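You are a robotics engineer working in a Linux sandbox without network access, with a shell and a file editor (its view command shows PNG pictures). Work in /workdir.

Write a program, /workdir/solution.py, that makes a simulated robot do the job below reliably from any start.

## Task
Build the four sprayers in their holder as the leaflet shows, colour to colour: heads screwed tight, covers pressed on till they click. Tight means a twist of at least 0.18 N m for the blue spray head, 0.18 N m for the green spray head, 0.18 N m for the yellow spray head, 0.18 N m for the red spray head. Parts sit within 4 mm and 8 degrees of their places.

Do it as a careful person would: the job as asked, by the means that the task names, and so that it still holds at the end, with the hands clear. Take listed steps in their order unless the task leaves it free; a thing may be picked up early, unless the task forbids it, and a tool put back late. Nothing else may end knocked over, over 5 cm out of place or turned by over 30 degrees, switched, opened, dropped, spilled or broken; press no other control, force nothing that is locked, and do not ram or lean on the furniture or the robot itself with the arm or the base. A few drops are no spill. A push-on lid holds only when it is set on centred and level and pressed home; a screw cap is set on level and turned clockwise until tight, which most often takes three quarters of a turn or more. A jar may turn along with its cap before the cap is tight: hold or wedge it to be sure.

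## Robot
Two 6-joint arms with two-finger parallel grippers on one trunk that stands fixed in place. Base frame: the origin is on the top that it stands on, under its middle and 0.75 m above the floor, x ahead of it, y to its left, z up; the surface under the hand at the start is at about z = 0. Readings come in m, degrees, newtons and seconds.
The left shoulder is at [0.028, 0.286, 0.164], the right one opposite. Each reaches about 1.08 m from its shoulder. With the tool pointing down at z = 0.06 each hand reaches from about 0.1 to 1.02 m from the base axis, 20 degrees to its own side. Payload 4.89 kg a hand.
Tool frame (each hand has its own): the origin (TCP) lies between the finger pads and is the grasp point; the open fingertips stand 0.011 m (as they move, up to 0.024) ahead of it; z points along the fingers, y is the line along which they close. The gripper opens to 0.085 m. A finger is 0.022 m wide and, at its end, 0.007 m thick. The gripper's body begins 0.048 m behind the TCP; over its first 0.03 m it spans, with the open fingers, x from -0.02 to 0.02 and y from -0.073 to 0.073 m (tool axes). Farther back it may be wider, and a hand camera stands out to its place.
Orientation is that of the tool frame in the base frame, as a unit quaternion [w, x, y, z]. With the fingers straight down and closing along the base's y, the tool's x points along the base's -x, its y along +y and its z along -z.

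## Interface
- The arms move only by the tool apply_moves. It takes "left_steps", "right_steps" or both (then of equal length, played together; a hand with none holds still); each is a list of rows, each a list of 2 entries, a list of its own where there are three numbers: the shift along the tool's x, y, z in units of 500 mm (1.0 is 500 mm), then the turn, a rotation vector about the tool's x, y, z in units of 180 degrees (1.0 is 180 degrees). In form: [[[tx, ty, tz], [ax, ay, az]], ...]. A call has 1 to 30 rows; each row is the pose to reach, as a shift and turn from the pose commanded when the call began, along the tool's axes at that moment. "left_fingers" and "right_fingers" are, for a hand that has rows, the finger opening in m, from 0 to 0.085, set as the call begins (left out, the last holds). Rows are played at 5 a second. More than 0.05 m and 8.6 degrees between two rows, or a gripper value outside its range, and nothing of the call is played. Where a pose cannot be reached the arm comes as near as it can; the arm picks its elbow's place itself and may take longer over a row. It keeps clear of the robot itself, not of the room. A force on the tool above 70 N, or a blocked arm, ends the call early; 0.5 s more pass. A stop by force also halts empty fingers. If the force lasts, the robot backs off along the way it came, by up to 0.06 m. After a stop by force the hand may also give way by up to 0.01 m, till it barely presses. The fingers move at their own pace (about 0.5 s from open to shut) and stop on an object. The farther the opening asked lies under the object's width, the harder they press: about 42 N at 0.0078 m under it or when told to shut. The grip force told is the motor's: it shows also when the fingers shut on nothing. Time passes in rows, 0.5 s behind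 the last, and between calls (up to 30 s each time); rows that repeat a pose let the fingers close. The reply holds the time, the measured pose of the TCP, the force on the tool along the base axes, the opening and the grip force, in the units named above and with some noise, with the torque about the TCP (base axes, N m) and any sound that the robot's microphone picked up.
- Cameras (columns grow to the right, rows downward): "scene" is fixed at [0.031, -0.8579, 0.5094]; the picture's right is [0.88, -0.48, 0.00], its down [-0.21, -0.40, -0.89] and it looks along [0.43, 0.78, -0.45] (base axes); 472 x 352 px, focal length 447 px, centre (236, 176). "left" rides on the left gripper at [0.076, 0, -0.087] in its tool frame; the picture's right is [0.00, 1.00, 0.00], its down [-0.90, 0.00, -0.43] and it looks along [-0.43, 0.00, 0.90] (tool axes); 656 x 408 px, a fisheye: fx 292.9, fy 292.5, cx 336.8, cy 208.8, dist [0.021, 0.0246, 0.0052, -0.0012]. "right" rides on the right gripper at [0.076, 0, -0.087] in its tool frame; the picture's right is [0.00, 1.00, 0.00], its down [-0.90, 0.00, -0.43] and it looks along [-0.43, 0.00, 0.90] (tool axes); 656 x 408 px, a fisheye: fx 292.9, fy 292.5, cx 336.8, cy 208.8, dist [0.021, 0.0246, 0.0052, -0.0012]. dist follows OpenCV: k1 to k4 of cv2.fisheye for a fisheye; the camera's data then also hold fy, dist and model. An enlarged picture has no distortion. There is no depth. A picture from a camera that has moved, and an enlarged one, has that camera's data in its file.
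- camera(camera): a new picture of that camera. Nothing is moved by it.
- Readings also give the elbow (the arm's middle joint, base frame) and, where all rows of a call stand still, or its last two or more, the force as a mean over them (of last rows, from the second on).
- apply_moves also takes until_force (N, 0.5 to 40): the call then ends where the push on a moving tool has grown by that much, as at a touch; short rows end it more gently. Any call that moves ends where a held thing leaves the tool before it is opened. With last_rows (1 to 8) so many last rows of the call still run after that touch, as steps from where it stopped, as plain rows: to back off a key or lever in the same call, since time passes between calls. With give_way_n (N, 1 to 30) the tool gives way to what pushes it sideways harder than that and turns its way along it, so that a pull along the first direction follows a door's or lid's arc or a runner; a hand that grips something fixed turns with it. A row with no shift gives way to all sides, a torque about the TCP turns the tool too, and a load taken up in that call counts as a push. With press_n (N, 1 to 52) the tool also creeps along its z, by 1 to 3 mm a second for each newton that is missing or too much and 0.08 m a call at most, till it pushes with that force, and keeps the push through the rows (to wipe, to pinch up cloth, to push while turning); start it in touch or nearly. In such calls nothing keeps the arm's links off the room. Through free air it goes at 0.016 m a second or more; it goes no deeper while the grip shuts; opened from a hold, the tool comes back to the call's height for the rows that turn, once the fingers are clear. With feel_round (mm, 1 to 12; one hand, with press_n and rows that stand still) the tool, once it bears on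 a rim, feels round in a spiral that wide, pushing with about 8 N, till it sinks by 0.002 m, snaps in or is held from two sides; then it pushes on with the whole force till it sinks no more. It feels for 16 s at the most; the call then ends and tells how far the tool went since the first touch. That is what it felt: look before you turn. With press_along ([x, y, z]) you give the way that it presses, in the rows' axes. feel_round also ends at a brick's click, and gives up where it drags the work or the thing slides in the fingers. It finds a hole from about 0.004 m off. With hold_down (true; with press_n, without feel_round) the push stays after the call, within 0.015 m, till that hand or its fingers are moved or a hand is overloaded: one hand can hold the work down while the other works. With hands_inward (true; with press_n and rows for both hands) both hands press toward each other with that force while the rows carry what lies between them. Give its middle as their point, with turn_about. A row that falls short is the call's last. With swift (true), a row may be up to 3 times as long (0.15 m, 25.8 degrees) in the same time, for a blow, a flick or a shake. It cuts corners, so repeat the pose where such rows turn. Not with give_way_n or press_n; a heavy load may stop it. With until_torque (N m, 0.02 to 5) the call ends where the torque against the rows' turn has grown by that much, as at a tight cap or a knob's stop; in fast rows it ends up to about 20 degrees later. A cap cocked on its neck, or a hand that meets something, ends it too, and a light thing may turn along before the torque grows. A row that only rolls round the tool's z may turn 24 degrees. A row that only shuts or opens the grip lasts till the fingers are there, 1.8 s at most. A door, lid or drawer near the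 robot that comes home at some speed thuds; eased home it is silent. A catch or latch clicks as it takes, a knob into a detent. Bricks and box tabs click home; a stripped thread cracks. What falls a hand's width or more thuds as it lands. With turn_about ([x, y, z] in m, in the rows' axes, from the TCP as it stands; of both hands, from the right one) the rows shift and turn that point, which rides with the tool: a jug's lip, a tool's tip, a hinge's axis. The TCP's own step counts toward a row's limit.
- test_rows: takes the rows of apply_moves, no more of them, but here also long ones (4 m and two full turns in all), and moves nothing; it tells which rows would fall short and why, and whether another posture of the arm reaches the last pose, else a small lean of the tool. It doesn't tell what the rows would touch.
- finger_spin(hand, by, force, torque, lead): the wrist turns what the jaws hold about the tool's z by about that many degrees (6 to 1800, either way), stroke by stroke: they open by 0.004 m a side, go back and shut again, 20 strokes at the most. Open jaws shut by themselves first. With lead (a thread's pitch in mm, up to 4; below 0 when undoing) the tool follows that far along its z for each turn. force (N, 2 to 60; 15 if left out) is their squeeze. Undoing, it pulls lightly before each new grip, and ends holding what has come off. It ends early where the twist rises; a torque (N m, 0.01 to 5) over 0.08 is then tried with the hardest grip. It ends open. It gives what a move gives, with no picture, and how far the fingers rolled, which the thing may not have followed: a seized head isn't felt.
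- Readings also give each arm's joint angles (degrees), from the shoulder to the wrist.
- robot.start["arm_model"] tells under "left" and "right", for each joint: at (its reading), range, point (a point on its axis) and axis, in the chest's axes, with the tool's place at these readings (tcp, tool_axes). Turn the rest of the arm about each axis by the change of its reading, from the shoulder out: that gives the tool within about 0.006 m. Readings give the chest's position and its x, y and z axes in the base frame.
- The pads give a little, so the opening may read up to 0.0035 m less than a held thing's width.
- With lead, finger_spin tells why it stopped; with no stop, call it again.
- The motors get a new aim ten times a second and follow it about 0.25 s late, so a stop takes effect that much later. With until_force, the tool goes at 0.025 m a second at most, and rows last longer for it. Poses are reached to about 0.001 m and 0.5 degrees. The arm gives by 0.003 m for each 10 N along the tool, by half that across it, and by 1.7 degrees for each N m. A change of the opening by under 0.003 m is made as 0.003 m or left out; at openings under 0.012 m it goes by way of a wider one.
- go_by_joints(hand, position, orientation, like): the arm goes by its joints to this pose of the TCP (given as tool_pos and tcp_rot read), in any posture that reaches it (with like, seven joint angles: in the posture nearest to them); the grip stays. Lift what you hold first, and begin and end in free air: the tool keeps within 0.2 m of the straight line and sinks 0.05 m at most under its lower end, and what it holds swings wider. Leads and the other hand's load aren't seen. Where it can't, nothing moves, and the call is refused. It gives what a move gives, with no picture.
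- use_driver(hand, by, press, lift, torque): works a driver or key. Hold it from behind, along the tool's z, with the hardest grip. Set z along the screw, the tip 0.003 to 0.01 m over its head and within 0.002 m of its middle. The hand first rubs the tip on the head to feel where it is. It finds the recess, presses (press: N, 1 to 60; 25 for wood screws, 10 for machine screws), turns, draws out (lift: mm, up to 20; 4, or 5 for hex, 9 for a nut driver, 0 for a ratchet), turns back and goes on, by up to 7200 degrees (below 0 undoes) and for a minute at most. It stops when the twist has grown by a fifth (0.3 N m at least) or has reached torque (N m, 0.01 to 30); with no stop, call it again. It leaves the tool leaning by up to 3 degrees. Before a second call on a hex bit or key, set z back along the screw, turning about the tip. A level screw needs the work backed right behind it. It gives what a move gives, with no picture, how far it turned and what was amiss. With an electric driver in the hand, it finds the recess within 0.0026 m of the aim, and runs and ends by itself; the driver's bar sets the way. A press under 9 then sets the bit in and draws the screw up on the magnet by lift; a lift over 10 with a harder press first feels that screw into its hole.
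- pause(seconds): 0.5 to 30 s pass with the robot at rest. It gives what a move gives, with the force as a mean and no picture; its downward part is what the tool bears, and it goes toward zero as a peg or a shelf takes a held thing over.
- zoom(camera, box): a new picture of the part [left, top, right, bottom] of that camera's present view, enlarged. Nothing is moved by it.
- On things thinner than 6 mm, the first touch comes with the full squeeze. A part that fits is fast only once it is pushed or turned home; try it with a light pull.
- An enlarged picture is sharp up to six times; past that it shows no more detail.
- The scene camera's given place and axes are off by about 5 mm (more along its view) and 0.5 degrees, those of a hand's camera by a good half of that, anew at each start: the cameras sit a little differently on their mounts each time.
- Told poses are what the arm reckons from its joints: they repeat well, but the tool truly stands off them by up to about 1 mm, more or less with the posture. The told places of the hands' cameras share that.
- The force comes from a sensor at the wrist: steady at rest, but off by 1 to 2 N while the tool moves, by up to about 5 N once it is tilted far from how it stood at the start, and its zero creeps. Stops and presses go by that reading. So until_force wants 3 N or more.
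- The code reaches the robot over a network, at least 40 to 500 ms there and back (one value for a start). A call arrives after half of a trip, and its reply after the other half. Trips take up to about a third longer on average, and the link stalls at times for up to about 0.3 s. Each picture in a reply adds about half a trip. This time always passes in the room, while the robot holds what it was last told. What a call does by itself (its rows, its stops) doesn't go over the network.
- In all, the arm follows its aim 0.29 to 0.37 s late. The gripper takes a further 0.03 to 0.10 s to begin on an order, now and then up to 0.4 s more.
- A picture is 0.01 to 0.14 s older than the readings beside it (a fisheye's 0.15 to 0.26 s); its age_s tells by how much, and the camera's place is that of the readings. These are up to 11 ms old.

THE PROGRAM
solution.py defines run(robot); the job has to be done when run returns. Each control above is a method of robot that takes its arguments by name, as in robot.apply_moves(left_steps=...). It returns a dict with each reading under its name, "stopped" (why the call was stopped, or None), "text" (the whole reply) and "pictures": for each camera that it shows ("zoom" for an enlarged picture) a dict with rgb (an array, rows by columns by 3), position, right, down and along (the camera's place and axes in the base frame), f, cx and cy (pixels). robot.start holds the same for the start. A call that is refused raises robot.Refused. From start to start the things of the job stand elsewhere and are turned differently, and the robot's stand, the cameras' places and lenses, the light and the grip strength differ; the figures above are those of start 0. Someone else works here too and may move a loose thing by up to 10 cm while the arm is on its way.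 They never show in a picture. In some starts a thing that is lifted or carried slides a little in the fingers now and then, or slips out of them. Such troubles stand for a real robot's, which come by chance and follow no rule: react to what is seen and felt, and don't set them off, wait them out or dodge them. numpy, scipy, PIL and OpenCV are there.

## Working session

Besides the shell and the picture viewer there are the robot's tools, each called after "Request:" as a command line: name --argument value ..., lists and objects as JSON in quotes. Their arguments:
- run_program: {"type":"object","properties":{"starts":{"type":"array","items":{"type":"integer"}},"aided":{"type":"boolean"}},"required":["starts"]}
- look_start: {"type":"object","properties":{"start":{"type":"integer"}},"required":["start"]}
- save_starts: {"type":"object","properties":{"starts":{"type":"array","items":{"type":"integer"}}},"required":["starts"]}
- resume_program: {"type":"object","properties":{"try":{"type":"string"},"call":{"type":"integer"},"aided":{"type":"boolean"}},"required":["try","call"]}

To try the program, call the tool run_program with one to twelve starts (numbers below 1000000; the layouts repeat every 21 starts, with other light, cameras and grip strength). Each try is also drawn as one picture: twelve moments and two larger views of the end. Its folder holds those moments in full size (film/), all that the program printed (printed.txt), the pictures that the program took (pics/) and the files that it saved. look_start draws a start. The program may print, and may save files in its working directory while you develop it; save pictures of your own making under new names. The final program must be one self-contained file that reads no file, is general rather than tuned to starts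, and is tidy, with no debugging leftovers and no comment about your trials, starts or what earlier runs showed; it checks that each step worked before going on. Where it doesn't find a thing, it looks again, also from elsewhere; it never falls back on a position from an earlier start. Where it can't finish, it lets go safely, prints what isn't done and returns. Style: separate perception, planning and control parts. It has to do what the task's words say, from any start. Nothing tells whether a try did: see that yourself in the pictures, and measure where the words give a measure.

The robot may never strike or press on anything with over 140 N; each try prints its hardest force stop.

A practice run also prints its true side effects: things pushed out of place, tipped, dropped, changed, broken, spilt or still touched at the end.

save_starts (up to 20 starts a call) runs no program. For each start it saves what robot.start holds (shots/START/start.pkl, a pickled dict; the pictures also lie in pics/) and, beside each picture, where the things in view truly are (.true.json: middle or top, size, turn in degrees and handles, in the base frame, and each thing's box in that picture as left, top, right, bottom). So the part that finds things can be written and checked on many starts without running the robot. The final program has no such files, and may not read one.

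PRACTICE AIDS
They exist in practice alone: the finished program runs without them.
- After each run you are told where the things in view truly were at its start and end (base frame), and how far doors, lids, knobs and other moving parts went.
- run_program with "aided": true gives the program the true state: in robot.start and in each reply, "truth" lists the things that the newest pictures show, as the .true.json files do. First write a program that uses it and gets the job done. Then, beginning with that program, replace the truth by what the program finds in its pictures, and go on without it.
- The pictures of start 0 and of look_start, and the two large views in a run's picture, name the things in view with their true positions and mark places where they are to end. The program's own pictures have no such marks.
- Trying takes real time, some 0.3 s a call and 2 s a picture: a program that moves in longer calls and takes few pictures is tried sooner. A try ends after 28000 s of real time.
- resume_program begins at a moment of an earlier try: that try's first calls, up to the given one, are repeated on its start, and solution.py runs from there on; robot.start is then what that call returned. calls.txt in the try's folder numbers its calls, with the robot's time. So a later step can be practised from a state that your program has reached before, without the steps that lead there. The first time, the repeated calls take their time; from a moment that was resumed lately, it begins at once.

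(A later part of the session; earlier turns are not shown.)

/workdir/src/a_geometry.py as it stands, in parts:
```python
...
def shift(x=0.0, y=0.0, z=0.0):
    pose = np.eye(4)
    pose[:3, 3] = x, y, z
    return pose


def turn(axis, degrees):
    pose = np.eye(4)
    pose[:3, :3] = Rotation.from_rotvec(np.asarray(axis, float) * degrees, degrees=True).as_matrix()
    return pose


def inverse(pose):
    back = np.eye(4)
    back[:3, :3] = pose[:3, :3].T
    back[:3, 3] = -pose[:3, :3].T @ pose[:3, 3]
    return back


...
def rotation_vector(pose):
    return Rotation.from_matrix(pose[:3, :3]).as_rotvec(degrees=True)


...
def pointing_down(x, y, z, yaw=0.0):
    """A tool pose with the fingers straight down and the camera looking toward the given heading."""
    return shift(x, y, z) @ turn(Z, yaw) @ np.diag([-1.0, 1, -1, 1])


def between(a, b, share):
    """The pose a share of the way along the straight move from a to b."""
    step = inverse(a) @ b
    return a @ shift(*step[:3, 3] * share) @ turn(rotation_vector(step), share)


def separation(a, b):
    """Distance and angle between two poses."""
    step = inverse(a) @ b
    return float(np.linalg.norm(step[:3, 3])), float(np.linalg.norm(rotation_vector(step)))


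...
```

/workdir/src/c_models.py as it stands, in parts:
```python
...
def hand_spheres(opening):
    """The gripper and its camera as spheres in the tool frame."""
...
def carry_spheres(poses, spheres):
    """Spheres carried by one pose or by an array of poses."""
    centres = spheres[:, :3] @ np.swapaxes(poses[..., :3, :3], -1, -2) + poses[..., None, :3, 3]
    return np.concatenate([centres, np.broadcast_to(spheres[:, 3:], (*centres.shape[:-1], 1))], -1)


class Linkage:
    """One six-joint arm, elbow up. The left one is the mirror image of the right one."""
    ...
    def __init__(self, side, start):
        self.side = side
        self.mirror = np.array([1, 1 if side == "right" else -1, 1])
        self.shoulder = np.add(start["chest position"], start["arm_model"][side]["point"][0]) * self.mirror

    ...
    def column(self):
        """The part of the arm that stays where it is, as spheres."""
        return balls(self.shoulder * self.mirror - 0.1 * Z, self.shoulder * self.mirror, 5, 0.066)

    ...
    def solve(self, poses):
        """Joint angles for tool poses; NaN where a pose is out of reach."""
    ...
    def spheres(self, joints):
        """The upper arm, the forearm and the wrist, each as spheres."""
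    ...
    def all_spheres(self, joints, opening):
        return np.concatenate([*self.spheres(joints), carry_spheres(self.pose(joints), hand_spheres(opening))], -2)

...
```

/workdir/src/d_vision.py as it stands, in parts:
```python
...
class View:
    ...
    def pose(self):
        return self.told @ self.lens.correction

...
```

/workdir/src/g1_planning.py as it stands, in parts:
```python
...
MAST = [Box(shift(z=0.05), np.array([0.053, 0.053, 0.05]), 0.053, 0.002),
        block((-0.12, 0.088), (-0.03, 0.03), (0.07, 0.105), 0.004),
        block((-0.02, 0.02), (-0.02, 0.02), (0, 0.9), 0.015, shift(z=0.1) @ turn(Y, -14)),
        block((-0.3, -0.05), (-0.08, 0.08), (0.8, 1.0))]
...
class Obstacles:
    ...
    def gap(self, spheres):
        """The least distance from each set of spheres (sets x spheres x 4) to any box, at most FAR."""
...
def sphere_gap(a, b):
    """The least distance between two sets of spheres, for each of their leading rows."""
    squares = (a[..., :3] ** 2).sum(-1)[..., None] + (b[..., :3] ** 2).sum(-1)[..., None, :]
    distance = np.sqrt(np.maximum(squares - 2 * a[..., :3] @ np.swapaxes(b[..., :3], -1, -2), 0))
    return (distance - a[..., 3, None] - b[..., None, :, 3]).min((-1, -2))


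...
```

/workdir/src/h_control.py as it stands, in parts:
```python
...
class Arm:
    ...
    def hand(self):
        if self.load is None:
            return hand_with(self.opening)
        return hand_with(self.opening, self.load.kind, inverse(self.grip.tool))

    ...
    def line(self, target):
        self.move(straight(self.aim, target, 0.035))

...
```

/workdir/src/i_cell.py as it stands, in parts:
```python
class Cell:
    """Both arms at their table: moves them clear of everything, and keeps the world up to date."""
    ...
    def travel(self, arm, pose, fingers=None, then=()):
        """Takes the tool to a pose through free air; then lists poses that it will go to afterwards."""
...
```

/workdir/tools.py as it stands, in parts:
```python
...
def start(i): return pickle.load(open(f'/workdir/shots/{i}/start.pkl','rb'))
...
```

```bash
cd /workdir; cat build.py sub.py exp/debug.py exp/drop.py exp/xlib.py exp/e1.py rv.py dbg.py pl.py; ls runs | tail -20
```

```text
import glob,sys
src=''.join(open(f).read() for f in sorted(glob.glob('/workdir/src/*.py')))
for extra in sys.argv[1:]: src+='\n\n'+open(extra).read()
open('/workdir/solution.py','w').write(src)
print(len(src.splitlines()),'lines')
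def sub(p,a,b):
    p='/workdir/src/'+[f for f in __import__('os').listdir('/workdir/src') if f.startswith(p)][0]
    s=open(p).read();assert s.count(a)==1,(p,a,s.count(a));open(p,'w').write(s.replace(a,b))
def block(p,a,b,new):
    p='/workdir/src/'+[f for f in __import__('os').listdir('/workdir/src') if f.startswith(p)][0]
    s=open(p).read();i=s.index(a);j=s.index(b,i) if b else len(s);open(p,'w').write(s[:i]+new+s[j:])
# ---- development hooks (not part of the program)
import pickle as _pk, time as _tm, traceback as _tb
_LOG=open('log.txt','w');_S={'n':0,'cell':None,'truth':{},'views':[]}
def _log(*a): print(*a,file=_LOG,flush=True)
def _f(v,k=1000,d=1): return '['+' '.join('%.*f'%(d,x*k) for x in np.ravel(v))+']'
_call=Link.call
class _Cut(BaseException): pass
def _c(self,control,**kw):
    if _S['n']>globals().get('MAXCALLS',1100) or _tm.process_time()>globals().get('MAXCPU',600): raise _Cut()
    r=_call(self,control,**kw);_S['n']+=1;_S['fresh']=r.get('truth',[])
    if control!='zoom':
        s='left' if 'left_steps' in kw else 'right' if 'right_steps' in kw else _S.get('side','left');_S['side']=s;R=self.readings
        q=Rotation.from_quat(np.roll(R[s+'_tcp_rot'],-1)).as_matrix()
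        _log('  #%d t%.0f'%(_S['n'],R['time_s']),s[0],len(kw.get(s+'_steps',[])),' '.join('%s=%.3g'%(k.split('_')[-1],v) for k,v in kw.items() if 'steps' not in k),_f(R[s+'_tool_pos']),'yaw %.1f'%np.degrees(np.arctan2(-q[0,1],q[1,1])),'F',_f(R[s+'_force'],1),'Tz %.2f'%R[s+'_ft_torque'][2],'w %.1f %.0f'%(R[s+'_gripper_width']*1000,R[s+'_grasp_force']),'q %.0f'%R[s+'_joint angles'][6],(r['stopped'] or '').split(';')[0].replace('stopped in ','').replace('the force on the tool changed by as much as was asked','touch')[:120],r.get('heard',''),' '.join('NOTE '+l[:200] for l in r['text'].split('\n') if not l.startswith(('left','right','chest','time_s','stopped','heard','truth','head pan','stops so far'))))
    else: _log('  #%d zoom'%_S['n'],kw['camera'])
    return r
Link.call=_c
_mv=Arm.move
def _m(self,poses,fingers=None):
    _mv(self,poses,fingers);d,a=separation(self.pose,poses[-1])
    if d>0.0018 or a>1: _log('     off by',_f(self.pose[:3,3]-poses[-1][:3,3]),'%.1f deg'%a)
Arm.move=_m
def _true(thing,pose):
    c=carry(pose,thing.kind.shape.centre)
    x=[t for t in _S.get('fresh',[]) if t['name'].split()[-1]==thing.kind.name.split()[-1] and (thing.kind is TUBE or t['name'].startswith(thing.colour))]
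    if not x: return ''
    t=min(x,key=lambda t:np.linalg.norm(c-t['centre']))
    return 'ERR %s yaw %.1f tilt %.1f/%d'%(_f(c-t['centre']),wrapped(heading(pose)-t['yaw'],thing.kind.period) if thing.kind.period else 0,angle_between(pose[:3,2],Z),t['tilt'])
_fit=fit;_S['quiet']=0
def fit(thing,pose,views,others,pivot,spread,reaches):
    r=_fit(thing,pose,views,others,pivot,spread,reaches)
    if not _S['quiet']:
        m=shift(*marked_point(thing.kind));d=inverse(pivot)@r.pose@inverse(pose)@pivot
        _log('     fit',thing,'%d/%d'%(r.agreed.sum(),r.expected.sum()),'moved',_f(d[:3,3]),_f(rotation_vector(d),1),_true(thing,r.pose))
        _S['fits'].append((_S['n'],thing.kind.name,thing.colour,pose,r.pose,pivot,spread,reaches,[(o.kind.name,o.colour,o.pose) for o in others if o is not thing and o.pose is not None]))
    return r
_S['fits']=[]
_det=World.detect
def _d(self,views,wanted):
    _S['quiet']+=1;wanted=list(wanted);_det(self,views,wanted);_S['quiet']-=1
    _log('   detect',len(views),'views:',', '.join('%s %s'%(t,'MISSING' if t.pose is None else _f(t.centre,d=0)+' t%.0f'%angle_between(t.pose[:3,2],Z)) for t in wanted))
World.detect=_d
_srch=Cell.search
def _s(self,part):
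    _S['watch']=part;_S['seen']=None;n=_S['n']
    try: _srch(self,part)
    finally:
        _S['watch']=None;t=_S['seen']
        _log('-- searched',part,'calls',_S['n']-n,'NOT FOUND' if part.pose is None else 'at %s tilt %.0f'%(_f(part.centre,d=0),angle_between(part.pose[:3,2],Z)),'FITTED'*part.fitted,'| true',t and '%s tilt %d'%(_f(t['centre'],d=0),t['tilt']))
Cell.search=_s
_look=Cell.look
def _l(self,arm,points,field=40):
    v=_look(self,arm,points,field);p=_S.get('watch')
    for t in _S['fresh'] if p else ():
        if t['name'].split()[-1]==p.kind.name.split()[-1] and (t['tilt']>15 if p.kind is TUBE else t['name'].startswith(p.colour)): _S['seen']=t
    _S['views'].append((_S['n'],arm.side,v.told,v.focal,v.middle,np.concatenate([[*a.linkage.column,*a.spheres] for a in self.arms]).astype(np.float32),cv2.imencode('.png',v.rgb[:,:,::-1])[1] if _KEEP else None,arm.pose))
    return v
_KEEP=False
Cell.look=_l
def _state(b):
    w=b.world;return dict(n=_S['n'],scene=w.fixtures[-1].pose[:3,3],wall=w.wall,things=[(t.pose,t.colour,t.fitted,t.last_pose) for t in (w.holder,w.rack,w.stand,w.leaflet,*w.parts)],lens=[(a.lens.correction,a.lens.table) for a in b.cell.arms])
_S['states']=[]
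def _dump(): _pk.dump({k:_S[k] for k in('states','fits','views')},open('debug.pkl','wb'))
_adv=Builder.advance
def _a(self,kind):
    _S['states'].append(_state(self));_log('== advance',kind.name,self.pending(kind),'after call',_S['n'],'cpu %.0f'%_tm.process_time())
    try: return _adv(self,kind)
    except Trouble as t: _log('!! TROUBLE',t);raise
Builder.advance=_a
_pick=Builder.pick
def _p(self,arm,T):
    _log('-- pick',T.part,_f(T.part.centre,d=0),T.linkage.side,'cost %.1f slant %.0f w %.0f open %.0f release %.0f'%(T.cost,slant_of(T.part.pose@T.grip.tool),T.grip.width*1000,T.opening*1000,T.release*1000),'to',_f(T.goal[:3,3]))
    return _pick(self,arm,T)
Builder.pick=_p
_screw=Builder.screw
def _sc(self,arm,start,opening):
    p=_screw(self,arm,start,opening);_log('-- screwed',arm.load,'heading %.1f'%heading(p),'Tz %.2f'%arm.reading('ft_torque')[2]);return p
Builder.screw=_sc
_low=Builder.lower
def _lo(self,arm,seat,rings):
    n=_S['n'];part=arm.load;ok=_low(self,arm,seat,rings)
    _log('-- lowered',part,ok,'calls',_S['n']-n,'at',_f(part.pose[:3,3]-seat[:3,3]),'seat',_f(seat[:3,3]-self.world.seat(part.kind,min(COLOURS,key=lambda c:np.linalg.norm((self.world.seat(RING,c)-seat)[:2,3])))[:3,3]));return ok
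Builder.lower=_lo
_fih=fit_in_hand
def fit_in_hand(part,tool,view):
    p0=part.pose;p=_fih(part,tool,view);pv=tool@shift(z=0.018)
    if p is not None: d=inverse(pv)@p@inverse(p0)@pv;_log('     inhand',part,_f(d[:3,3]),_f(rotation_vector(d),1),'close %.2f'%closeness(part,p,view))
    return p
_gu=Builder.give_up
def _g(self,colours,reason): _log('!! GIVE UP',colours,reason);_gu(self,colours,reason)
Builder.give_up=_g
_run=run
def run(robot):
    if 'STATE' in globals():
        st=_pk.loads(STATE);_S['n']=st['n']
        robot.start['pictures']['scene']={'position':st['scene']}
        def sv(self):
            w=self.world;w.wall=st['wall'];self.unseen=[]
            for t,x in zip((w.holder,w.rack,w.stand,w.leaflet,*w.parts),st['things']): t.pose,t.colour,t.fitted,t.last_pose=x
            for a,x in zip(self.arms,st['lens']): a.lens.correction,a.lens.table=x
        Cell.survey=sv
    try: _run(robot)
    except _Cut: _log('!! CUT');print('CUT')
    except Exception: _log(_tb.format_exc());print(_tb.format_exc()[-700:])
    finally: _dump();print('calls',_S['n'],'cpu %.0f'%_tm.process_time())
# ---- drops parts on purpose (development only)
MAXCALLS=1500;MAXCPU=1500
_D={'rows':None,'done':set(),'rng':None,'watch':None}
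_pk0=Builder.pick
def _pk1(self,arm,T):
    _pk0(self,arm,T)
    if _D['rng'] is None: _D['rng']=np.random.default_rng(int(arm.link.readings['time_s']*1000))
    if id(T.part) not in _D['done']:
        _D['done'].add(id(T.part))
        if _D['rng'].random()<globals().get('PDROP',0.6): _D['rows']=int(_D['rng'].integers(1,13))
Builder.pick=_pk1
_mv0=Arm.move
def _mv1(self,poses,fingers=None):
    if self.load is None or _D['rows'] is None: return _mv0(self,poses,fingers)
    k=min(_D['rows'],len(poses));_D['rows']=None;part=self.load
    _mv0(self,poses[:k]);self.load=None;z=part.corners[:,2].min();w=self.opening
    self.play(poses[k:k+3] or [self.aim],min(w+0.008,0.085));self.play([self.aim]*2,0.0)
    _log('-- DROP',part,'from',_f(part.centre,d=0),'height %.0f'%(z*1000),self.link.sounds[-30:],'w %.0f'%(self.opening*1000))
    part.forget();raise Mishap(f"the {part} was dropped")
Arm.move=_mv1
class XP:
    def __init__(s,robot,side):
        s.robot=robot;s.R=dict(robot.start);s.out=open('x.txt','w');s.side=side;s.C=s.pose()
    def P(s,*a): print(*a,file=s.out,flush=True)
    def g(s,k): return np.array(s.R[s.side+'_'+k],float)
    def pose(s):
        p=shift(*s.g('tool_pos'));p[:3,:3]=Rotation.from_quat(np.roll(s.g('tcp_rot'),-1)).as_matrix();return p
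    def go(s,poses,fingers=None,**kw):
        back=inverse(s.C);rows=[]
        for p in poses:
            d=back@p;rows.append([(d[:3,3]/0.5).tolist(),(rotation_vector(d)/180).tolist()])
        if fingers is not None: kw[s.side+'_fingers']=fingers
        r=s.robot.apply_moves(**{s.side+'_steps':rows},**kw);s.R.update(r);s.C=p
        if r['stopped']: s.C=s.pose()
        return r
    def line(s,t,step=0.03,still=0,**kw): return s.go(straight(s.C,t,step)+[t]*still,**kw)
    def pause(s,t=0.5): s.R.update(s.robot.pause(seconds=t))
    def truth(s):
        r=s.robot.zoom(camera=s.side,box=[200,100,470,400]);return r['truth']
    def yaw(s): q=s.pose();return np.degrees(np.arctan2(-q[0,1],q[1,1]))
    def say(s,tag,r=None):
        s.P(tag,f(s.g('tool_pos')),'yaw %.1f'%s.yaw(),'F',f(s.g('force'),1),'T',f(s.g('ft_torque'),1,2),'w %.1f'%(s.g('gripper_width')*1000),(r or {}).get('stopped') or '',(r or {}).get('heard',''))
f=lambda v,k=1000,d=1:'['+' '.join('%6.*f'%(d,x*k) for x in np.ravel(v))+']'
import pickle
def run(robot):
    link=Link(robot);st=robot.start
    import re
    from types import SimpleNamespace as NS
    side='right';q=st[side+'_tcp_rot'];pose=shift(*st[side+'_tool_pos']);pose[:3,:3]=Rotation.from_quat(np.roll(q,-1)).as_matrix()
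    print(st['left_joint angles'],st['right_joint angles'],pose[:3,3])
    for dz in 0.002,0.01,0.025:
        s=inverse(pose)@shift(z=-dz)@pose
        r=robot.test_rows(right_steps=[[(s[:3,3]/0.5).tolist(),(rotation_vector(s)/180).tolist()]])
        print(dz,{k:v for k,v in r.items() if k not in('text','pictures','truth')},r['text'][:600])
from dev import *
KINDS={k.name:k for k in (HOLDER,RACK,STAND,LEAFLET,*STEPS)}
class Run:
    def __init__(s,name):
        s.dir='/workdir/runs/'+name;s.d=pickle.load(open(s.dir+'/debug.pkl','rb'));s.meta={v[0]:v for v in s.d['views']}
        s.lens={};s.files=dict(zip(s.meta,sorted(glob.glob(s.dir+'/pics/*_zoom.png'),key=lambda p:int(os.path.basename(p).split('_')[0]))))
        for side,(c,t) in zip(('right','left','scene'),s.d['states'][0]['lens']):
            s.lens[side]=Lens();s.lens[side].correction,s.lens[side].table=c,t
    def view(s,n):
        _,side,told,focal,middle,spheres,_,tool=s.meta[n]
        rgb=cv2.imread(s.files[n])[:,:,::-1]
        v=View(dict(rgb=rgb,f=focal[0],fy=focal[1],cx=middle[0],cy=middle[1],position=told[:3,3],right=told[:3,0],down=told[:3,1],along=told[:3,2]),s.lens[side],spheres.astype(float));v.tool=tool;v.n=n
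        return v
    def state(s,n): return [x for x in s.d['states'] if x['n']<=n][-1]
    def world(s,n):
        w=World();st=s.state(n);w.wall=st['wall']
        for t,x in zip((w.holder,w.rack,w.stand,w.leaflet,*w.parts),st['things']): t.pose,t.colour,t.fitted,t.last_seen=x[:4]
        return w
from rv import *
import dev,collections
from tools import start
def setup(i,kind,c):
    w,_=world_of(i);st=start(i);L=[Linkage(s,st) for s in('right','left')]
    w.fixtures=[Box(shift(*l.column[0,:2],0.02),np.array([0.078,0.078,0.02]),0.078) for l in L]
    for k in STEPS:
        for cc in COLOURS[::-1]:
            p=[p for p in w.parts if p.kind is k and not p.fitted and p.colour in(cc,'')][0];seat=w.seat(k,cc)
            if (k,cc)==(kind,c): return w,L,p,twins(kind,seat@turn(Z,809) if kind is HEAD else seat)
            p.pose=seat;p.fitted=True;p.colour=cc
def why(w,L,p,goals=None):
    for l in L:
        sp=Workspace(w,L,l,(p,));C=collections.Counter();best=[]
        for g in grips(p.kind):
            pose=p.pose@g.tool
            if slant_of(pose)>62 or abs(pose[2,1])>0.5: continue
            if not np.isfinite(l.solve(pose)[0]): C['ik']+=1;continue
            a=sp.along(run_of(pose,way_out(p,pose)),hand_with(min(g.width+0.007,0.085)),-FAR);b=sp.along(run_of(pose,LIFT*Z),hand_with(g.width),-FAR);cr=sp.crowding(pose)
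            k='table' if underside(pose,hand_with(g.width))<0.0015 else 'ikrun' if np.isinf(a) or np.isinf(b) else 'coming' if a<LEAST_GAP else 'leaving' if b<LEAST_GAP else 'crowd' if np.isinf(cr) else 'ok%.0f'%(g.width*1000)
            C[k]+=1;best.append((round(min(a,b)*1000,1),k,round(slant_of(pose))))
        print(' pick',l.side,dict(C),sorted(best)[-3:])
        if goals is not None:
            C=collections.Counter()
            for g in grips(p.kind):
                for goal in goals:
                    e=goal@g.tool
                    if slant_of(e)>p.kind.slant+2 or g.width>0.05: continue
                    C['ik' if not np.isfinite(l.solve(e)[0]) else 'crowd' if np.isinf(sp.crowding(e)) else 'gap' if np.isinf(place_cost(sp,e,g.width,p.kind.rise).cost) else 'ok']+=1
            print(' place',l.side,dict(C))
if __name__=='__main__':
  for a in ((2,HEAD,'red'),(7,COVER,'red'),(14,RING,'yellow')):
    w,L,p,s=setup(*a);print(a[0],p,p.centre,'tilt',angle_between(p.pose[:3,2],Z),'wall',w.wall,'holder',w.holder.pose[:2,3],[l.column for l in L]);why(w,L,p,s)
from rv import *
from tools import start
from multiprocessing import Pool
def one(i):
    w,_=world_of(i);st=start(i);L=[Linkage(s,st) for s in('right','left')];out=[f'== {i}']
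    w.fixtures=[Box(shift(*l.column[0,:2],0.02),np.array([0.078,0.078,0.02]),0.078) for l in L]
    for kind in STEPS:
        row=[]
        for c in COLOURS[::-1]:
            p=[p for p in w.parts if p.kind is kind and not p.fitted and p.colour in(c,'')][0];seat=w.seat(kind,c)
            if p.pose is None: row.append('MISSING');p.pose=seat;p.fitted=True;p.colour=c;continue
            seats=twins(kind,seat@turn(Z,809) if kind is HEAD else seat)
            for n in range(5):
                t=time.process_time();T=plan_transfer(w,L,p,seats,True);tag=''
                if T is None: T=plan_detour(w,L,p,seats);tag='DOWN'
                if T is None: T=plan_clearing(w,L,p,seats);tag='CLEAR'
                if T is None: row.append(f'NONE({p.centre.round(2)})');break
                row.append(f'{tag}{T.linkage.side[0]} {T.cost:.1f} s{slant_of(T.part.pose@T.grip.tool):.0f} +{(T.opening-T.grip.width)*1000:.0f} ({time.process_time()-t:.1f}s)')
                T.part.pose=T.goal
                if not tag: break
            p.pose=seat;p.fitted=True;p.colour=c
        out.append('  '+kind.name[-5:]+' '+' | '.join(row))
    return '\n'.join(out)
if __name__=='__main__':
    with Pool(2) as p:
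        for r in p.imap(one,[int(a) for a in sys.argv[1:]] or SETS): print(r,flush=True)
033_start10
033_start11
033_start12
033_start4
033_start5
033_start6
033_start8
034_start4
035_start8
036_start8
038_start4
039_start1
039_start12
039_start14
039_start15
039_start2
039_start3
039_start7
039_start9
040_start7
```

```bash
cd /workdir; cat runs/040_start7/printed.txt | cut -c1-900; cat > t.py <<'E'
from rv import *
from tools import start
st=start(7);L=[Linkage(s,st) for s in('right','left')]
print(L[0].shoulder,L[1].shoulder, st['chest position'])
def rep(l,o,q,qo,w):
    q=np.array(q,float);up,fo,wr=l.spheres(q);hand=carry_spheres(l.pose(q),hand_spheres(w))
    print(l.pose(q)[:3,3],l.pose(q)[:3,2])
    for n,s in(('upper',up),('fore',fo),('wrist',wr),('hand',hand)):
        print(n,'mast',[round(Obstacles([b]).gap(s[None])[0]*1000) for b in MAST],'col',round(sphere_gap(s,o.column)*1000),'other',[round(sphere_gap(s,x)*1000) for x in o.spheres(np.array(qo,float))],'own col',round(sphere_gap(s,l.column)*1000))
    print(wr.round(3)); print(hand[-10:].round(3))
rep(L[0],L[1],[82.3,36.7,99.5,160,109.1,36.5],[75,-5,50,45,90,-10],0.046)
E
OMP_NUM_THREADS=1 python t.py; grep -n "fell short" -B8 runs/039_start14/log.txt | head -40 | cut -c1-220
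```

```text
[75.0, -5.1, 0.0, 50.2, 45.1, 90.0, -9.9] [82.3, 36.7, 0.0, 99.5, 160.0, 109.1, 36.5] [0.1002 0.2904 0.0531]
0.002 {'stopped': None, 'every row is in reach': ''} every row is in reach
0.01 {'stopped': None, 'right hand would fall short': "row 1 (row 1: the arm would meet the robot's body; short by 0.007 m and 0.0 degrees; no clear posture reaches the last pose from here; it does with the tool turned by [0.0, 14.0, 5.0] degrees about the base axes)"} right hand would fall short: row 1 (row 1: the arm would meet the robot's body; short by 0.007 m and 0.0 degrees; no clear posture reaches the last pose from here; it does with the tool turned by [0.0, 14.0, 5.0] degrees about the base axes)
0.025 {'stopped': None, 'right hand would fall short': "row 1 (row 1: the arm would meet the robot's body; short by 0.023 m and 0.0 degrees; no clear posture reaches the last pose from here; it does with the tool turned by [0.0, 14.0, 5.0] degrees about the base axes)"} right hand would fall short: row 1 (row 1: the arm would meet the robot's body; short by 0.023 m and 0.0 degrees; no clear posture reaches the last pose from here; it does with the tool turned by [0.0, 14.0, 5.0] degrees about the base axes)
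[ 0.0599 -0.4201  0.1642] [ 0.0599 -0.4199  0.1642] [-0.0001, -0.0001, 0.1642]
[0.1006 0.2899 0.0531] [ 0.3754  0.334  -0.8646]
upper mast [40, 40, 40, 40] col 548 other [446, 408, 249] own col -82
fore mast [40, 40, 40, 40] col 216 other [216, 391, 240] own col 293
wrist mast [40, 40, 17, 40] col 75 other [64, 274, 434] own col 413
hand mast [40, 40, 40, 40] col 26 other [34, 349, 544] own col 539
[[ 0.14   0.099  0.222  0.048]
 [ 0.093  0.106  0.222  0.048]
 [ 0.045  0.112  0.222  0.048]
 [-0.003  0.118  0.222  0.048]
 [-0.005  0.1    0.214  0.048]
 [-0.     0.137  0.23   0.048]
 [ 0.005  0.173  0.246  0.048]
 [ 0.01   0.209  0.262  0.048]
 [ 0.002  0.202  0.28   0.046]
 [ 0.021  0.219  0.236  0.046]
 [ 0.04   0.236  0.193  0.046]]
[[0.081 0.259 0.113 0.02 ]
 [0.068 0.274 0.113 0.02 ]
 [0.085 0.238 0.133 0.028]
 [0.047 0.28  0.133 0.028]
 [0.059 0.253 0.15  0.04 ]
 [0.044 0.24  0.183 0.04 ]
 [0.087 0.278 0.163 0.027]
 [0.062 0.256 0.143 0.027]
 [0.036 0.233 0.123 0.027]
 [0.011 0.21  0.103 0.027]]
```

View /workdir/start0/pics/000_scene.png

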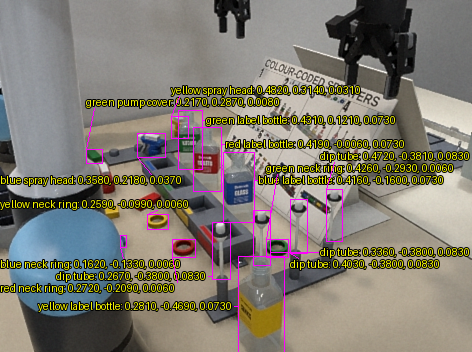

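```bash
cd /workdir; cat > exp/e2.py <<'E'
import pickle,re
def run(robot):
    cell=Cell(robot);R,Lf=cell.arms;rng=np.random.default_rng(0);out=[]
    for a in cell.arms: a.line(shift(z=max(0.45-a.pose[2,3],0))@a.pose)
    for arm,oth in ((R,Lf),(Lf,R)):
        sg=arm.linkage.mirror[1]
        cell.travel(oth,oth.linkage.pose(np.array([15,-5,50,45,90,0.])))
        cell.travel(arm,pointing_down(0.27,0.08*sg,0.35))
        def row(p):
            s=inverse(arm.aim)@p;return [(s[:3,3]/0.5).tolist(),(rotation_vector(s)/180).tolist()]
        n=0;mast=Obstacles(MAST)
        while n<260:
            p=pointing_down(rng.uniform(0.05,0.26),sg*rng.uniform(-0.1,0.45),rng.uniform(0.0,0.08),rng.uniform(-165,165))@turn(Y,rng.uniform(-50,50))
            way=rng.choice([0,1,2]);d=[0.13*Z,0.05*Z+0.1*X,0.05*Z+0.07*X-0.07*sg*Y][way]
            a=shift(*d)@p;q=arm.linkage.solve(np.array([a,p]))
            if not np.isfinite(q).all(): continue
            S=arm.linkage.all_spheres(q,0.046)
            g=np.minimum(np.minimum(mast.gap(S)+0.015,sphere_gap(S,oth.linkage.column)),sphere_gap(S,oth.spheres))
            if g[0]<0.05 or g[1]>0.03 or g[1]<-0.04: continue
            n+=1
            mid=shift(z=0.33-a[2,3])@a
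            r=robot.test_rows(**{arm.side+'_steps':[row(mid),row(a),row(p)]})
            out.append((arm.side,a,p,oth.joints,arm.joints,r['text']))
    pickle.dump(out,open('probe.pkl','wb'))
E
python build.py exp/e2.py
```

```text
2336 lines
```

Request:
run_program --starts '[0]'

```text
start 0: the program ran to its end; ended at 267 s after 528 calls; force stops 0; side effects: none; picture: runs/041_start0/film.png
truly, at the start (base frame, m): blue label bottle middle [0.416, -0.16, 0.073], turned 168.0 degrees; blue neck ring middle [0.162, -0.133, 0.006], turned -53.0 degrees; dip tube middle [0.267, -0.38, 0.083], turned -90.0 degrees; green label bottle middle [0.431, 0.121, 0.073], turned 152.0 degrees; green neck ring middle [0.426, -0.293, 0.006], turned -85.0 degrees; dip tube middle [0.336, -0.38, 0.083], turned -90.0 degrees; yellow label bottle middle [0.281, -0.469, 0.073], turned 93.0 degrees; yellow neck ring middle [0.259, -0.099, 0.006], turned 171.0 degrees; dip tube middle [0.403, -0.38, 0.083], turned -90.0 degrees; red label bottle middle [0.419, -0.006, 0.073], turned 142.0 degrees; red neck ring middle [0.272, -0.209, 0.006], turned -50.0 degrees; dip tube middle [0.472, -0.381, 0.083], turned -90.0 degrees; blue spray head middle [0.358, 0.218, 0.037], turned 124.0 degrees; blue pump cover middle [0.637, 0.198, 0.008], turned 100.0 degrees; green pump cover middle [0.217, 0.287, 0.008], turned 97.0 degrees; yellow spray head middle [0.482, 0.314, 0.031], turned -84.0 degrees
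truly, at the end (base frame, m): blue label bottle middle [0.416, -0.16, 0.073], turned 168.0 degrees; blue neck ring middle [0.162, -0.133, 0.006], turned -53.0 degrees; dip tube middle [0.267, -0.38, 0.083], turned -90.0 degrees; green label bottle middle [0.431, 0.121, 0.073], turned 152.0 degrees; green neck ring middle [0.426, -0.293, 0.006], turned -85.0 degrees; dip tube middle [0.336, -0.38, 0.083], turned -90.0 degrees; yellow label bottle middle [0.281, -0.469, 0.073], turned 93.0 degrees; yellow neck ring middle [0.259, -0.099, 0.006], turned 171.0 degrees; dip tube middle [0.403, -0.38, 0.083], turned -90.0 degrees; red label bottle middle [0.419, -0.006, 0.073], turned 142.0 degrees; red neck ring middle [0.272, -0.209, 0.006], turned -50.0 degrees; dip tube middle [0.472, -0.381, 0.083], turned -90.0 degrees; blue spray head middle [0.358, 0.218, 0.037], turned 124.0 degrees; blue pump cover middle [0.637, 0.198, 0.008], turned 100.0 degrees; green spray head middle [0.135, 0.116, 0.029], turned -92.0 degrees; green pump cover middle [0.217, 0.287, 0.008], turned 97.0 degrees
```

```bash
cd /workdir; cat > t.py <<'E'
from rv import *
from tools import start
import re
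st=start(0);L={s:Linkage(s,st) for s in('right','left')}
D=pickle.load(open('runs/041_start0/probe.pkl','rb'))
import collections
C=collections.Counter();rows=[]
class Ob(Obstacles):
    pass
for side,a,p,qo,q0,text in D:
    l=L[side];o=L['left' if side=='right' else 'right']
    t=text.split('\n')[0]
    m=re.findall(r'row (\d): ([^;]*); short by ([\d.]+) m and ([\d.]+)',text)
    C[tuple((x[0],x[1]) for x in m)]+=1
    if any(x[0]!='3' for x in m): continue
    short=float(m[0][2]) if m else 0
    b=between(p,a,short/separation(a,p)[0])
    q=l.solve(b);parts=[*l.spheres(q),carry_spheres(b,hand_spheres(0.085))]
    g={}
    for n,s in zip('ufwh',parts):
        for k,box in enumerate(MAST[:3]): g[n+'M%d'%k]=Obstacles([box._replace(pad=0.0)]).gap(s[None])[0]
        g[n+'C']=sphere_gap(s,o.column);g[n+'O']=sphere_gap(s,np.concatenate(o.spheres(qo)))
    rows.append((side,bool(m),m[0][1] if m else '',b,g))
for k,v in C.most_common(): print(v,k)
by=collections.defaultdict(list)
for side,hit,why,b,g in rows:
    k=min(g,key=g.get);by[(k,hit,why[-12:])].append(round(g[k]*1000))
for k in sorted(by): print(k,sorted(by[k]))
pickle.dump(rows,open('tmp/rows.pkl','wb'))
E
OMP_NUM_THREADS=1 python t.py
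```

```text
304 ()
103 (('3', 'the arm would meet the other arm'),)
41 (('1', 'joint 6 at its end (1 is at the shoulder)'),)
41 (('3', "the arm would meet the robot's body"),)
16 (('1', 'joint 3 at its end (1 is at the shoulder)'),)
15 (('1', 'the arm would meet the other arm'),)
('hC', True, "robot's body") [33, 33, 35]
('hM0', False, '') [-18, -13, -10, -9, -8, -3, 5, 6, 6]
('hM0', True, "robot's body") [-32, -16, -14, -3]
('hM1', False, '') [-29, -28, -27, -26, -25, -24, -24, -23, -23, -23, -23, -22, -22, -22, -21, -21, -21, -21, -21, -21, -21, -21, -20, -20, -20, -20, -19, -19, -18, -18, -18, -17, -17, -16, -16, -16, -16, -16, -16, -15, -15, -15, -14, -14, -14, -14, -13, -13, -13, -13, -13, -13, -13, -13, -12, -12, -11, -11, -11, -10, -10, -10, -10, -10, -10, -9, -9, -9, -9, -9, -9, -8, -8, -8, -8, -8, -7, -7, -7, -7, -7, -6, -6, -6, -6, -6, -6, -6, -6, -5, -5, -5, -5, -5, -5, -5, -5, -5, -4, -4, -4, -4, -4, -4, -4, -4, -3, -3, -2, -2, -2, -2, -2, -1, -1, -1, 0, 0, 0, 0, 0, 1, 1, 1, 1, 1, 1, 2, 3, 3, 3, 3, 3, 3, 4, 4, 4, 4, 5, 5, 5, 6, 6, 6, 6, 6, 7, 7, 7, 7, 7, 7, 7, 7, 7, 8, 10, 10, 10, 10, 10, 10, 11, 11, 11, 12, 12, 13, 13, 13, 13, 14, 15, 15, 15, 16, 16, 17, 17, 17, 17, 18, 18, 18, 19, 19, 19, 20, 22, 23, 25, 26, 28, 31]
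('hM1', True, "robot's body") [-23, -22, -22, -22, -21, -21, -19, -19, -18, -18, -17, -16, -16, -12, -11, -11, -10, -8, -5]
('hM2', False, '') [-11, 15, 16, 30]
('hM2', True, "robot's body") [-8, -8, -7]
('hO', False, '') [-1, -1, 1, 4, 5, 5, 5, 6, 7, 8, 8, 10, 11, 11, 11, 12, 12, 13, 13, 16, 17, 17, 18, 18, 19, 19, 19, 20, 21, 22, 22, 23, 23, 23, 23, 23, 24, 24, 25, 26, 26, 26, 27, 27, 28, 28, 29, 29, 29, 30, 30]
('hO', True, 'he other arm') [-3, -2, -1, -1, -1, -1, -1, 0, 0, 1, 1, 1, 2, 3, 3, 4, 4, 5, 6, 6, 6, 6, 7, 8, 8, 8, 9, 9, 10, 10, 10, 10, 10, 10, 10, 10, 10, 11, 11, 11, 11, 11, 11, 11, 12, 12, 12, 13, 13, 13, 14, 14, 14, 14, 14, 14, 14, 14, 15, 15, 15, 15, 16, 16, 16, 17, 17, 17, 18, 18, 18, 18, 19, 20, 20, 22, 22, 25]
('hO', True, "robot's body") [5, 15, 17, 23]
('wM1', False, '') [-26, -22, -4, -3, 8, 13, 16, 17, 17, 18, 19]
('wM1', True, 'he other arm') [-11]
('wM1', True, "robot's body") [-22]
('wM2', False, '') [-15, -13, -5, 3, 12, 13, 27]
('wM2', True, "robot's body") [-14, -12, -10, -9, -9, -7]
('wO', False, '') [-11, -6, -5, -3, 5, 5, 6, 12, 13, 14, 14, 16, 16, 17, 18, 18, 18, 19, 20, 20, 23, 23, 24, 26, 26, 27, 28, 29]
('wO', True, 'he other arm') [-7, -2, 3, 4, 5, 6, 8, 8, 8, 9, 9, 9, 9, 10, 12, 12, 13, 13, 14, 15, 16, 16, 18, 21]
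('wO', True, "robot's body") [29]
```

```bash
cd /workdir; cat > t.py <<'E'
from rv import *
from tools import start
st=start(0);L={s:Linkage(s,st) for s in('right','left')}
rows=pickle.load(open('tmp/rows.pkl','rb'))
for side,hit,why,b,g in rows:
    l=L[side];o=L['left' if side=='right' else 'right']
    if (hit and 'body' in why and min(g[k] for k in g if 'M' in k)>0) or (not hit and min(g['hC'],g['wC'])<0.036):
        h=hand_spheres(0.085);s=carry_spheres(b,h);d=[sphere_gap(x[None],o.column) for x in s];k=np.argmin(d)
        c=o.column[-1,:2];rel=s[k,:2]-c
        print(side[0],hit,'hC %.0f wC %.0f hO %.0f'%(g['hC']*1e3,g['wC']*1e3,g['hO']*1e3),(h[k]*1000).round(),'z %.0f'%(s[k,2]*1000),'dir %.0f'%np.degrees(np.arctan2(rel[1]*l.mirror[1],rel[0])))
E
OMP_NUM_THREADS=1 python t.py | sort | head -70
```

```text
l False hC 21 wC 63 hO 21 [  79.    0. -103.   27.] z 149 dir 6
l False hC 32 wC 83 hO 25 [  79.    0. -103.   27.] z 125 dir -11
l False hC 34 wC 111 hO 4 [  79.    0. -103.   27.] z 139 dir -28
l True hC 31 wC 110 hO 23 [  0. -50.  -1.   8.] z 83 dir -7
l True hC 34 wC 89 hO 40 [ -7. -68. -40.   8.] z 75 dir -19
r False hC 36 wC 73 hO 40 [  7.  68. -40.   8.] z 101 dir -1
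r False hC 6 wC 68 hO -1 [  79.    0. -103.   27.] z 112 dir -40
r True hC 29 wC 82 hO 17 [-7. 46.  7.  4.] z 82 dir -46
r True hC 30 wC 58 hO 15 [ -40.    0. -104.   27.] z 156 dir -16
r True hC 30 wC 79 hO 5 [ -7. -46.   7.   4.] z 9 dir -17
r True hC 33 wC 73 hO 57 [ -7.  68. -40.   8.] z 52 dir -12
r True hC 33 wC 81 hO 42 [-7. 46.  7.  4.] z 3 dir -40
r True hC 35 wC 107 hO 37 [-7. 46.  7.  4.] z 72 dir -34
```

```bash
cd /workdir; for r in runs/03[39]_*; do echo "$r: $(grep -c 'has slipped' $r/log.txt)"; grep -B2 -E "TROUBLE.*(has slipped|not held)" $r/log.txt | cut -c1-210 | head -12; done
```

```text
runs/033_start0: 3
  #301 t738 l 6  [480.3 328.3 236.1] yaw -84.0 F [0.1 0.0 -0.9] Tz -0.01 w 24.9 42 q -93   
  #302 t740 l 16  [506.1 223.1 255.9] yaw -58.0 F [0.6 -0.1 -0.3] Tz -0.01 w 0.0 34 q -52 row 5 (left hand): the held thing left the tool thud 
!! TROUBLE the yellow spray head has slipped
--
  #315 t769 r 6  [135.4 127.9 235.0] yaw 87.8 F [-0.5 0.2 -1.5] Tz 0.00 w 24.9 42 q -20   
  #316 t772 r 15  [227.6 46.0 259.4] yaw 145.1 F [-0.4 0.3 -0.8] Tz 0.00 w 0.0 27 q -91 row 9 (right hand): the held thing left the tool thud 
!! TROUBLE the green spray head has slipped
--
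  #548 t1333 r 1 fingers=0 [428.1 399.5 56.8] yaw 0.4 F [-1.5 0.8 0.8] Tz 0.00 w 24.9 42 q 59
  #549 t1335 r 4  [428.0 399.8 174.2] yaw 0.5 F [-1.6 1.3 -0.1] Tz -0.03 w 0.0 34 q 59 row 4 (right hand): the held thing left the tool
!! TROUBLE the green spray head has slipped
runs/033_start10: 0
runs/033_start11: 0
runs/033_start12: 0
runs/033_start4: 0
runs/033_start5: 1
  #131 t294 l 6  [257.2 -267.8 203.8] yaw -19.2 F [0.3 0.8 -0.6] Tz 0.00 w 41.4 38 q 44   
  #132 t295 l 9  [337.9 -179.0 219.4] yaw -12.1 F [-0.2 0.4 0.4] Tz 0.01 w 0.0 26 q 41 row 4 (left hand): the held thing left the tool thud 
!! TROUBLE the green neck ring has slipped
runs/033_start6: 1
  #220 t428 l 6  [179.7 49.7 202.8] yaw -90.1 F [1.7 0.0 -2.7] Tz 0.17 w 11.6 37 q -15   
  #221 t431 l 16  [314.6 -192.7 325.6] yaw -74.2 F [-0.1 -0.7 0.2] Tz -0.02 w 0.0 29 q -20 row 11 (left hand): the held thing left the tool thud 
!! TROUBLE the dip tube has slipped
runs/033_start8: 0
runs/039_start1: 0
runs/039_start12: 1
  #470 t1081 r 2  [238.5 444.3 99.3] yaw 103.9 F [0.0 -0.4 0.6] Tz -0.01 w 24.8 33 q -36   
  #471 t1084 r 30  [378.3 282.9 122.1] yaw 103.8 F [-0.2 -0.5 0.6] Tz 0.01 w 0.0 26 q -50 row 6 (right hand): the held thing left the tool  
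!! TROUBLE the green spray head has slipped
runs/039_start14: 4
  #130 t260 l 2  [290.0 -466.3 67.9] yaw -38.7 F [0.8 -0.3 -0.6] Tz -0.03 w 40.7 34 q 29   
  #131 t266 l 30  [455.0 -180.1 69.7] yaw -86.9 F [0.6 0.5 -0.1] Tz -0.02 w 0.0 21 q -43 row 23 (left hand): the held thing left the tool  
!! TROUBLE the green neck ring has slipped
--
  #205 t422 r 30  [419.0 -222.8 211.5] yaw -60.1 F [-0.7 -0.4 0.0] Tz 0.05 w 11.7 34 q 87   
  #206 t425 r 9  [353.7 -221.3 343.4] yaw -60.0 F [-0.8 -0.3 -0.3] Tz 0.04 w 0.0 27 q 92 row 8 (right hand): the held thing left the tool thud 
!! TROUBLE the dip tube has slipped
--
  #399 t821 r 2  [429.5 387.8 100.2] yaw 105.8 F [-0.2 0.0 -0.3] Tz 0.01 w 24.9 34 q -49   
  #400 t824 r 22  [239.9 116.4 105.9] yaw 179.0 F [-0.2 -0.1 0.3] Tz 0.01 w 0.0 27 q -121 row 14 (right hand): the held thing left the tool  
!! TROUBLE the green spray head has slipped
--
runs/039_start15: 0
runs/039_start2: 0
runs/039_start3: 0
runs/039_start7: 0
runs/039_start9: 2
  #212 t505 r 1 fingers=0 [472.6 -381.6 174.6] yaw 51.3 F [0.1 2.0 0.8] Tz -0.01 w 12.0 42 q -65   
  #213 t507 r 3  [472.4 -381.5 252.6] yaw 51.3 F [0.6 1.0 0.1] Tz -0.02 w 0.0 33 q -65 row 3 (right hand): the held thing left the tool  
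!! TROUBLE the dip tube has slipped
--
  #238 t560 r 1 fingers=0 [499.8 178.2 57.8] yaw 179.2 F [-0.3 0.7 2.7] Tz -0.01 w 24.8 41 q -136   
  #239 t562 r 2  [499.5 178.0 100.1] yaw 179.2 F [1.0 1.1 -0.6] Tz -0.01 w 0.0 30 q -136 row 2 (right hand): the held thing left the tool  
!! TROUBLE the red spray head has slipped
```

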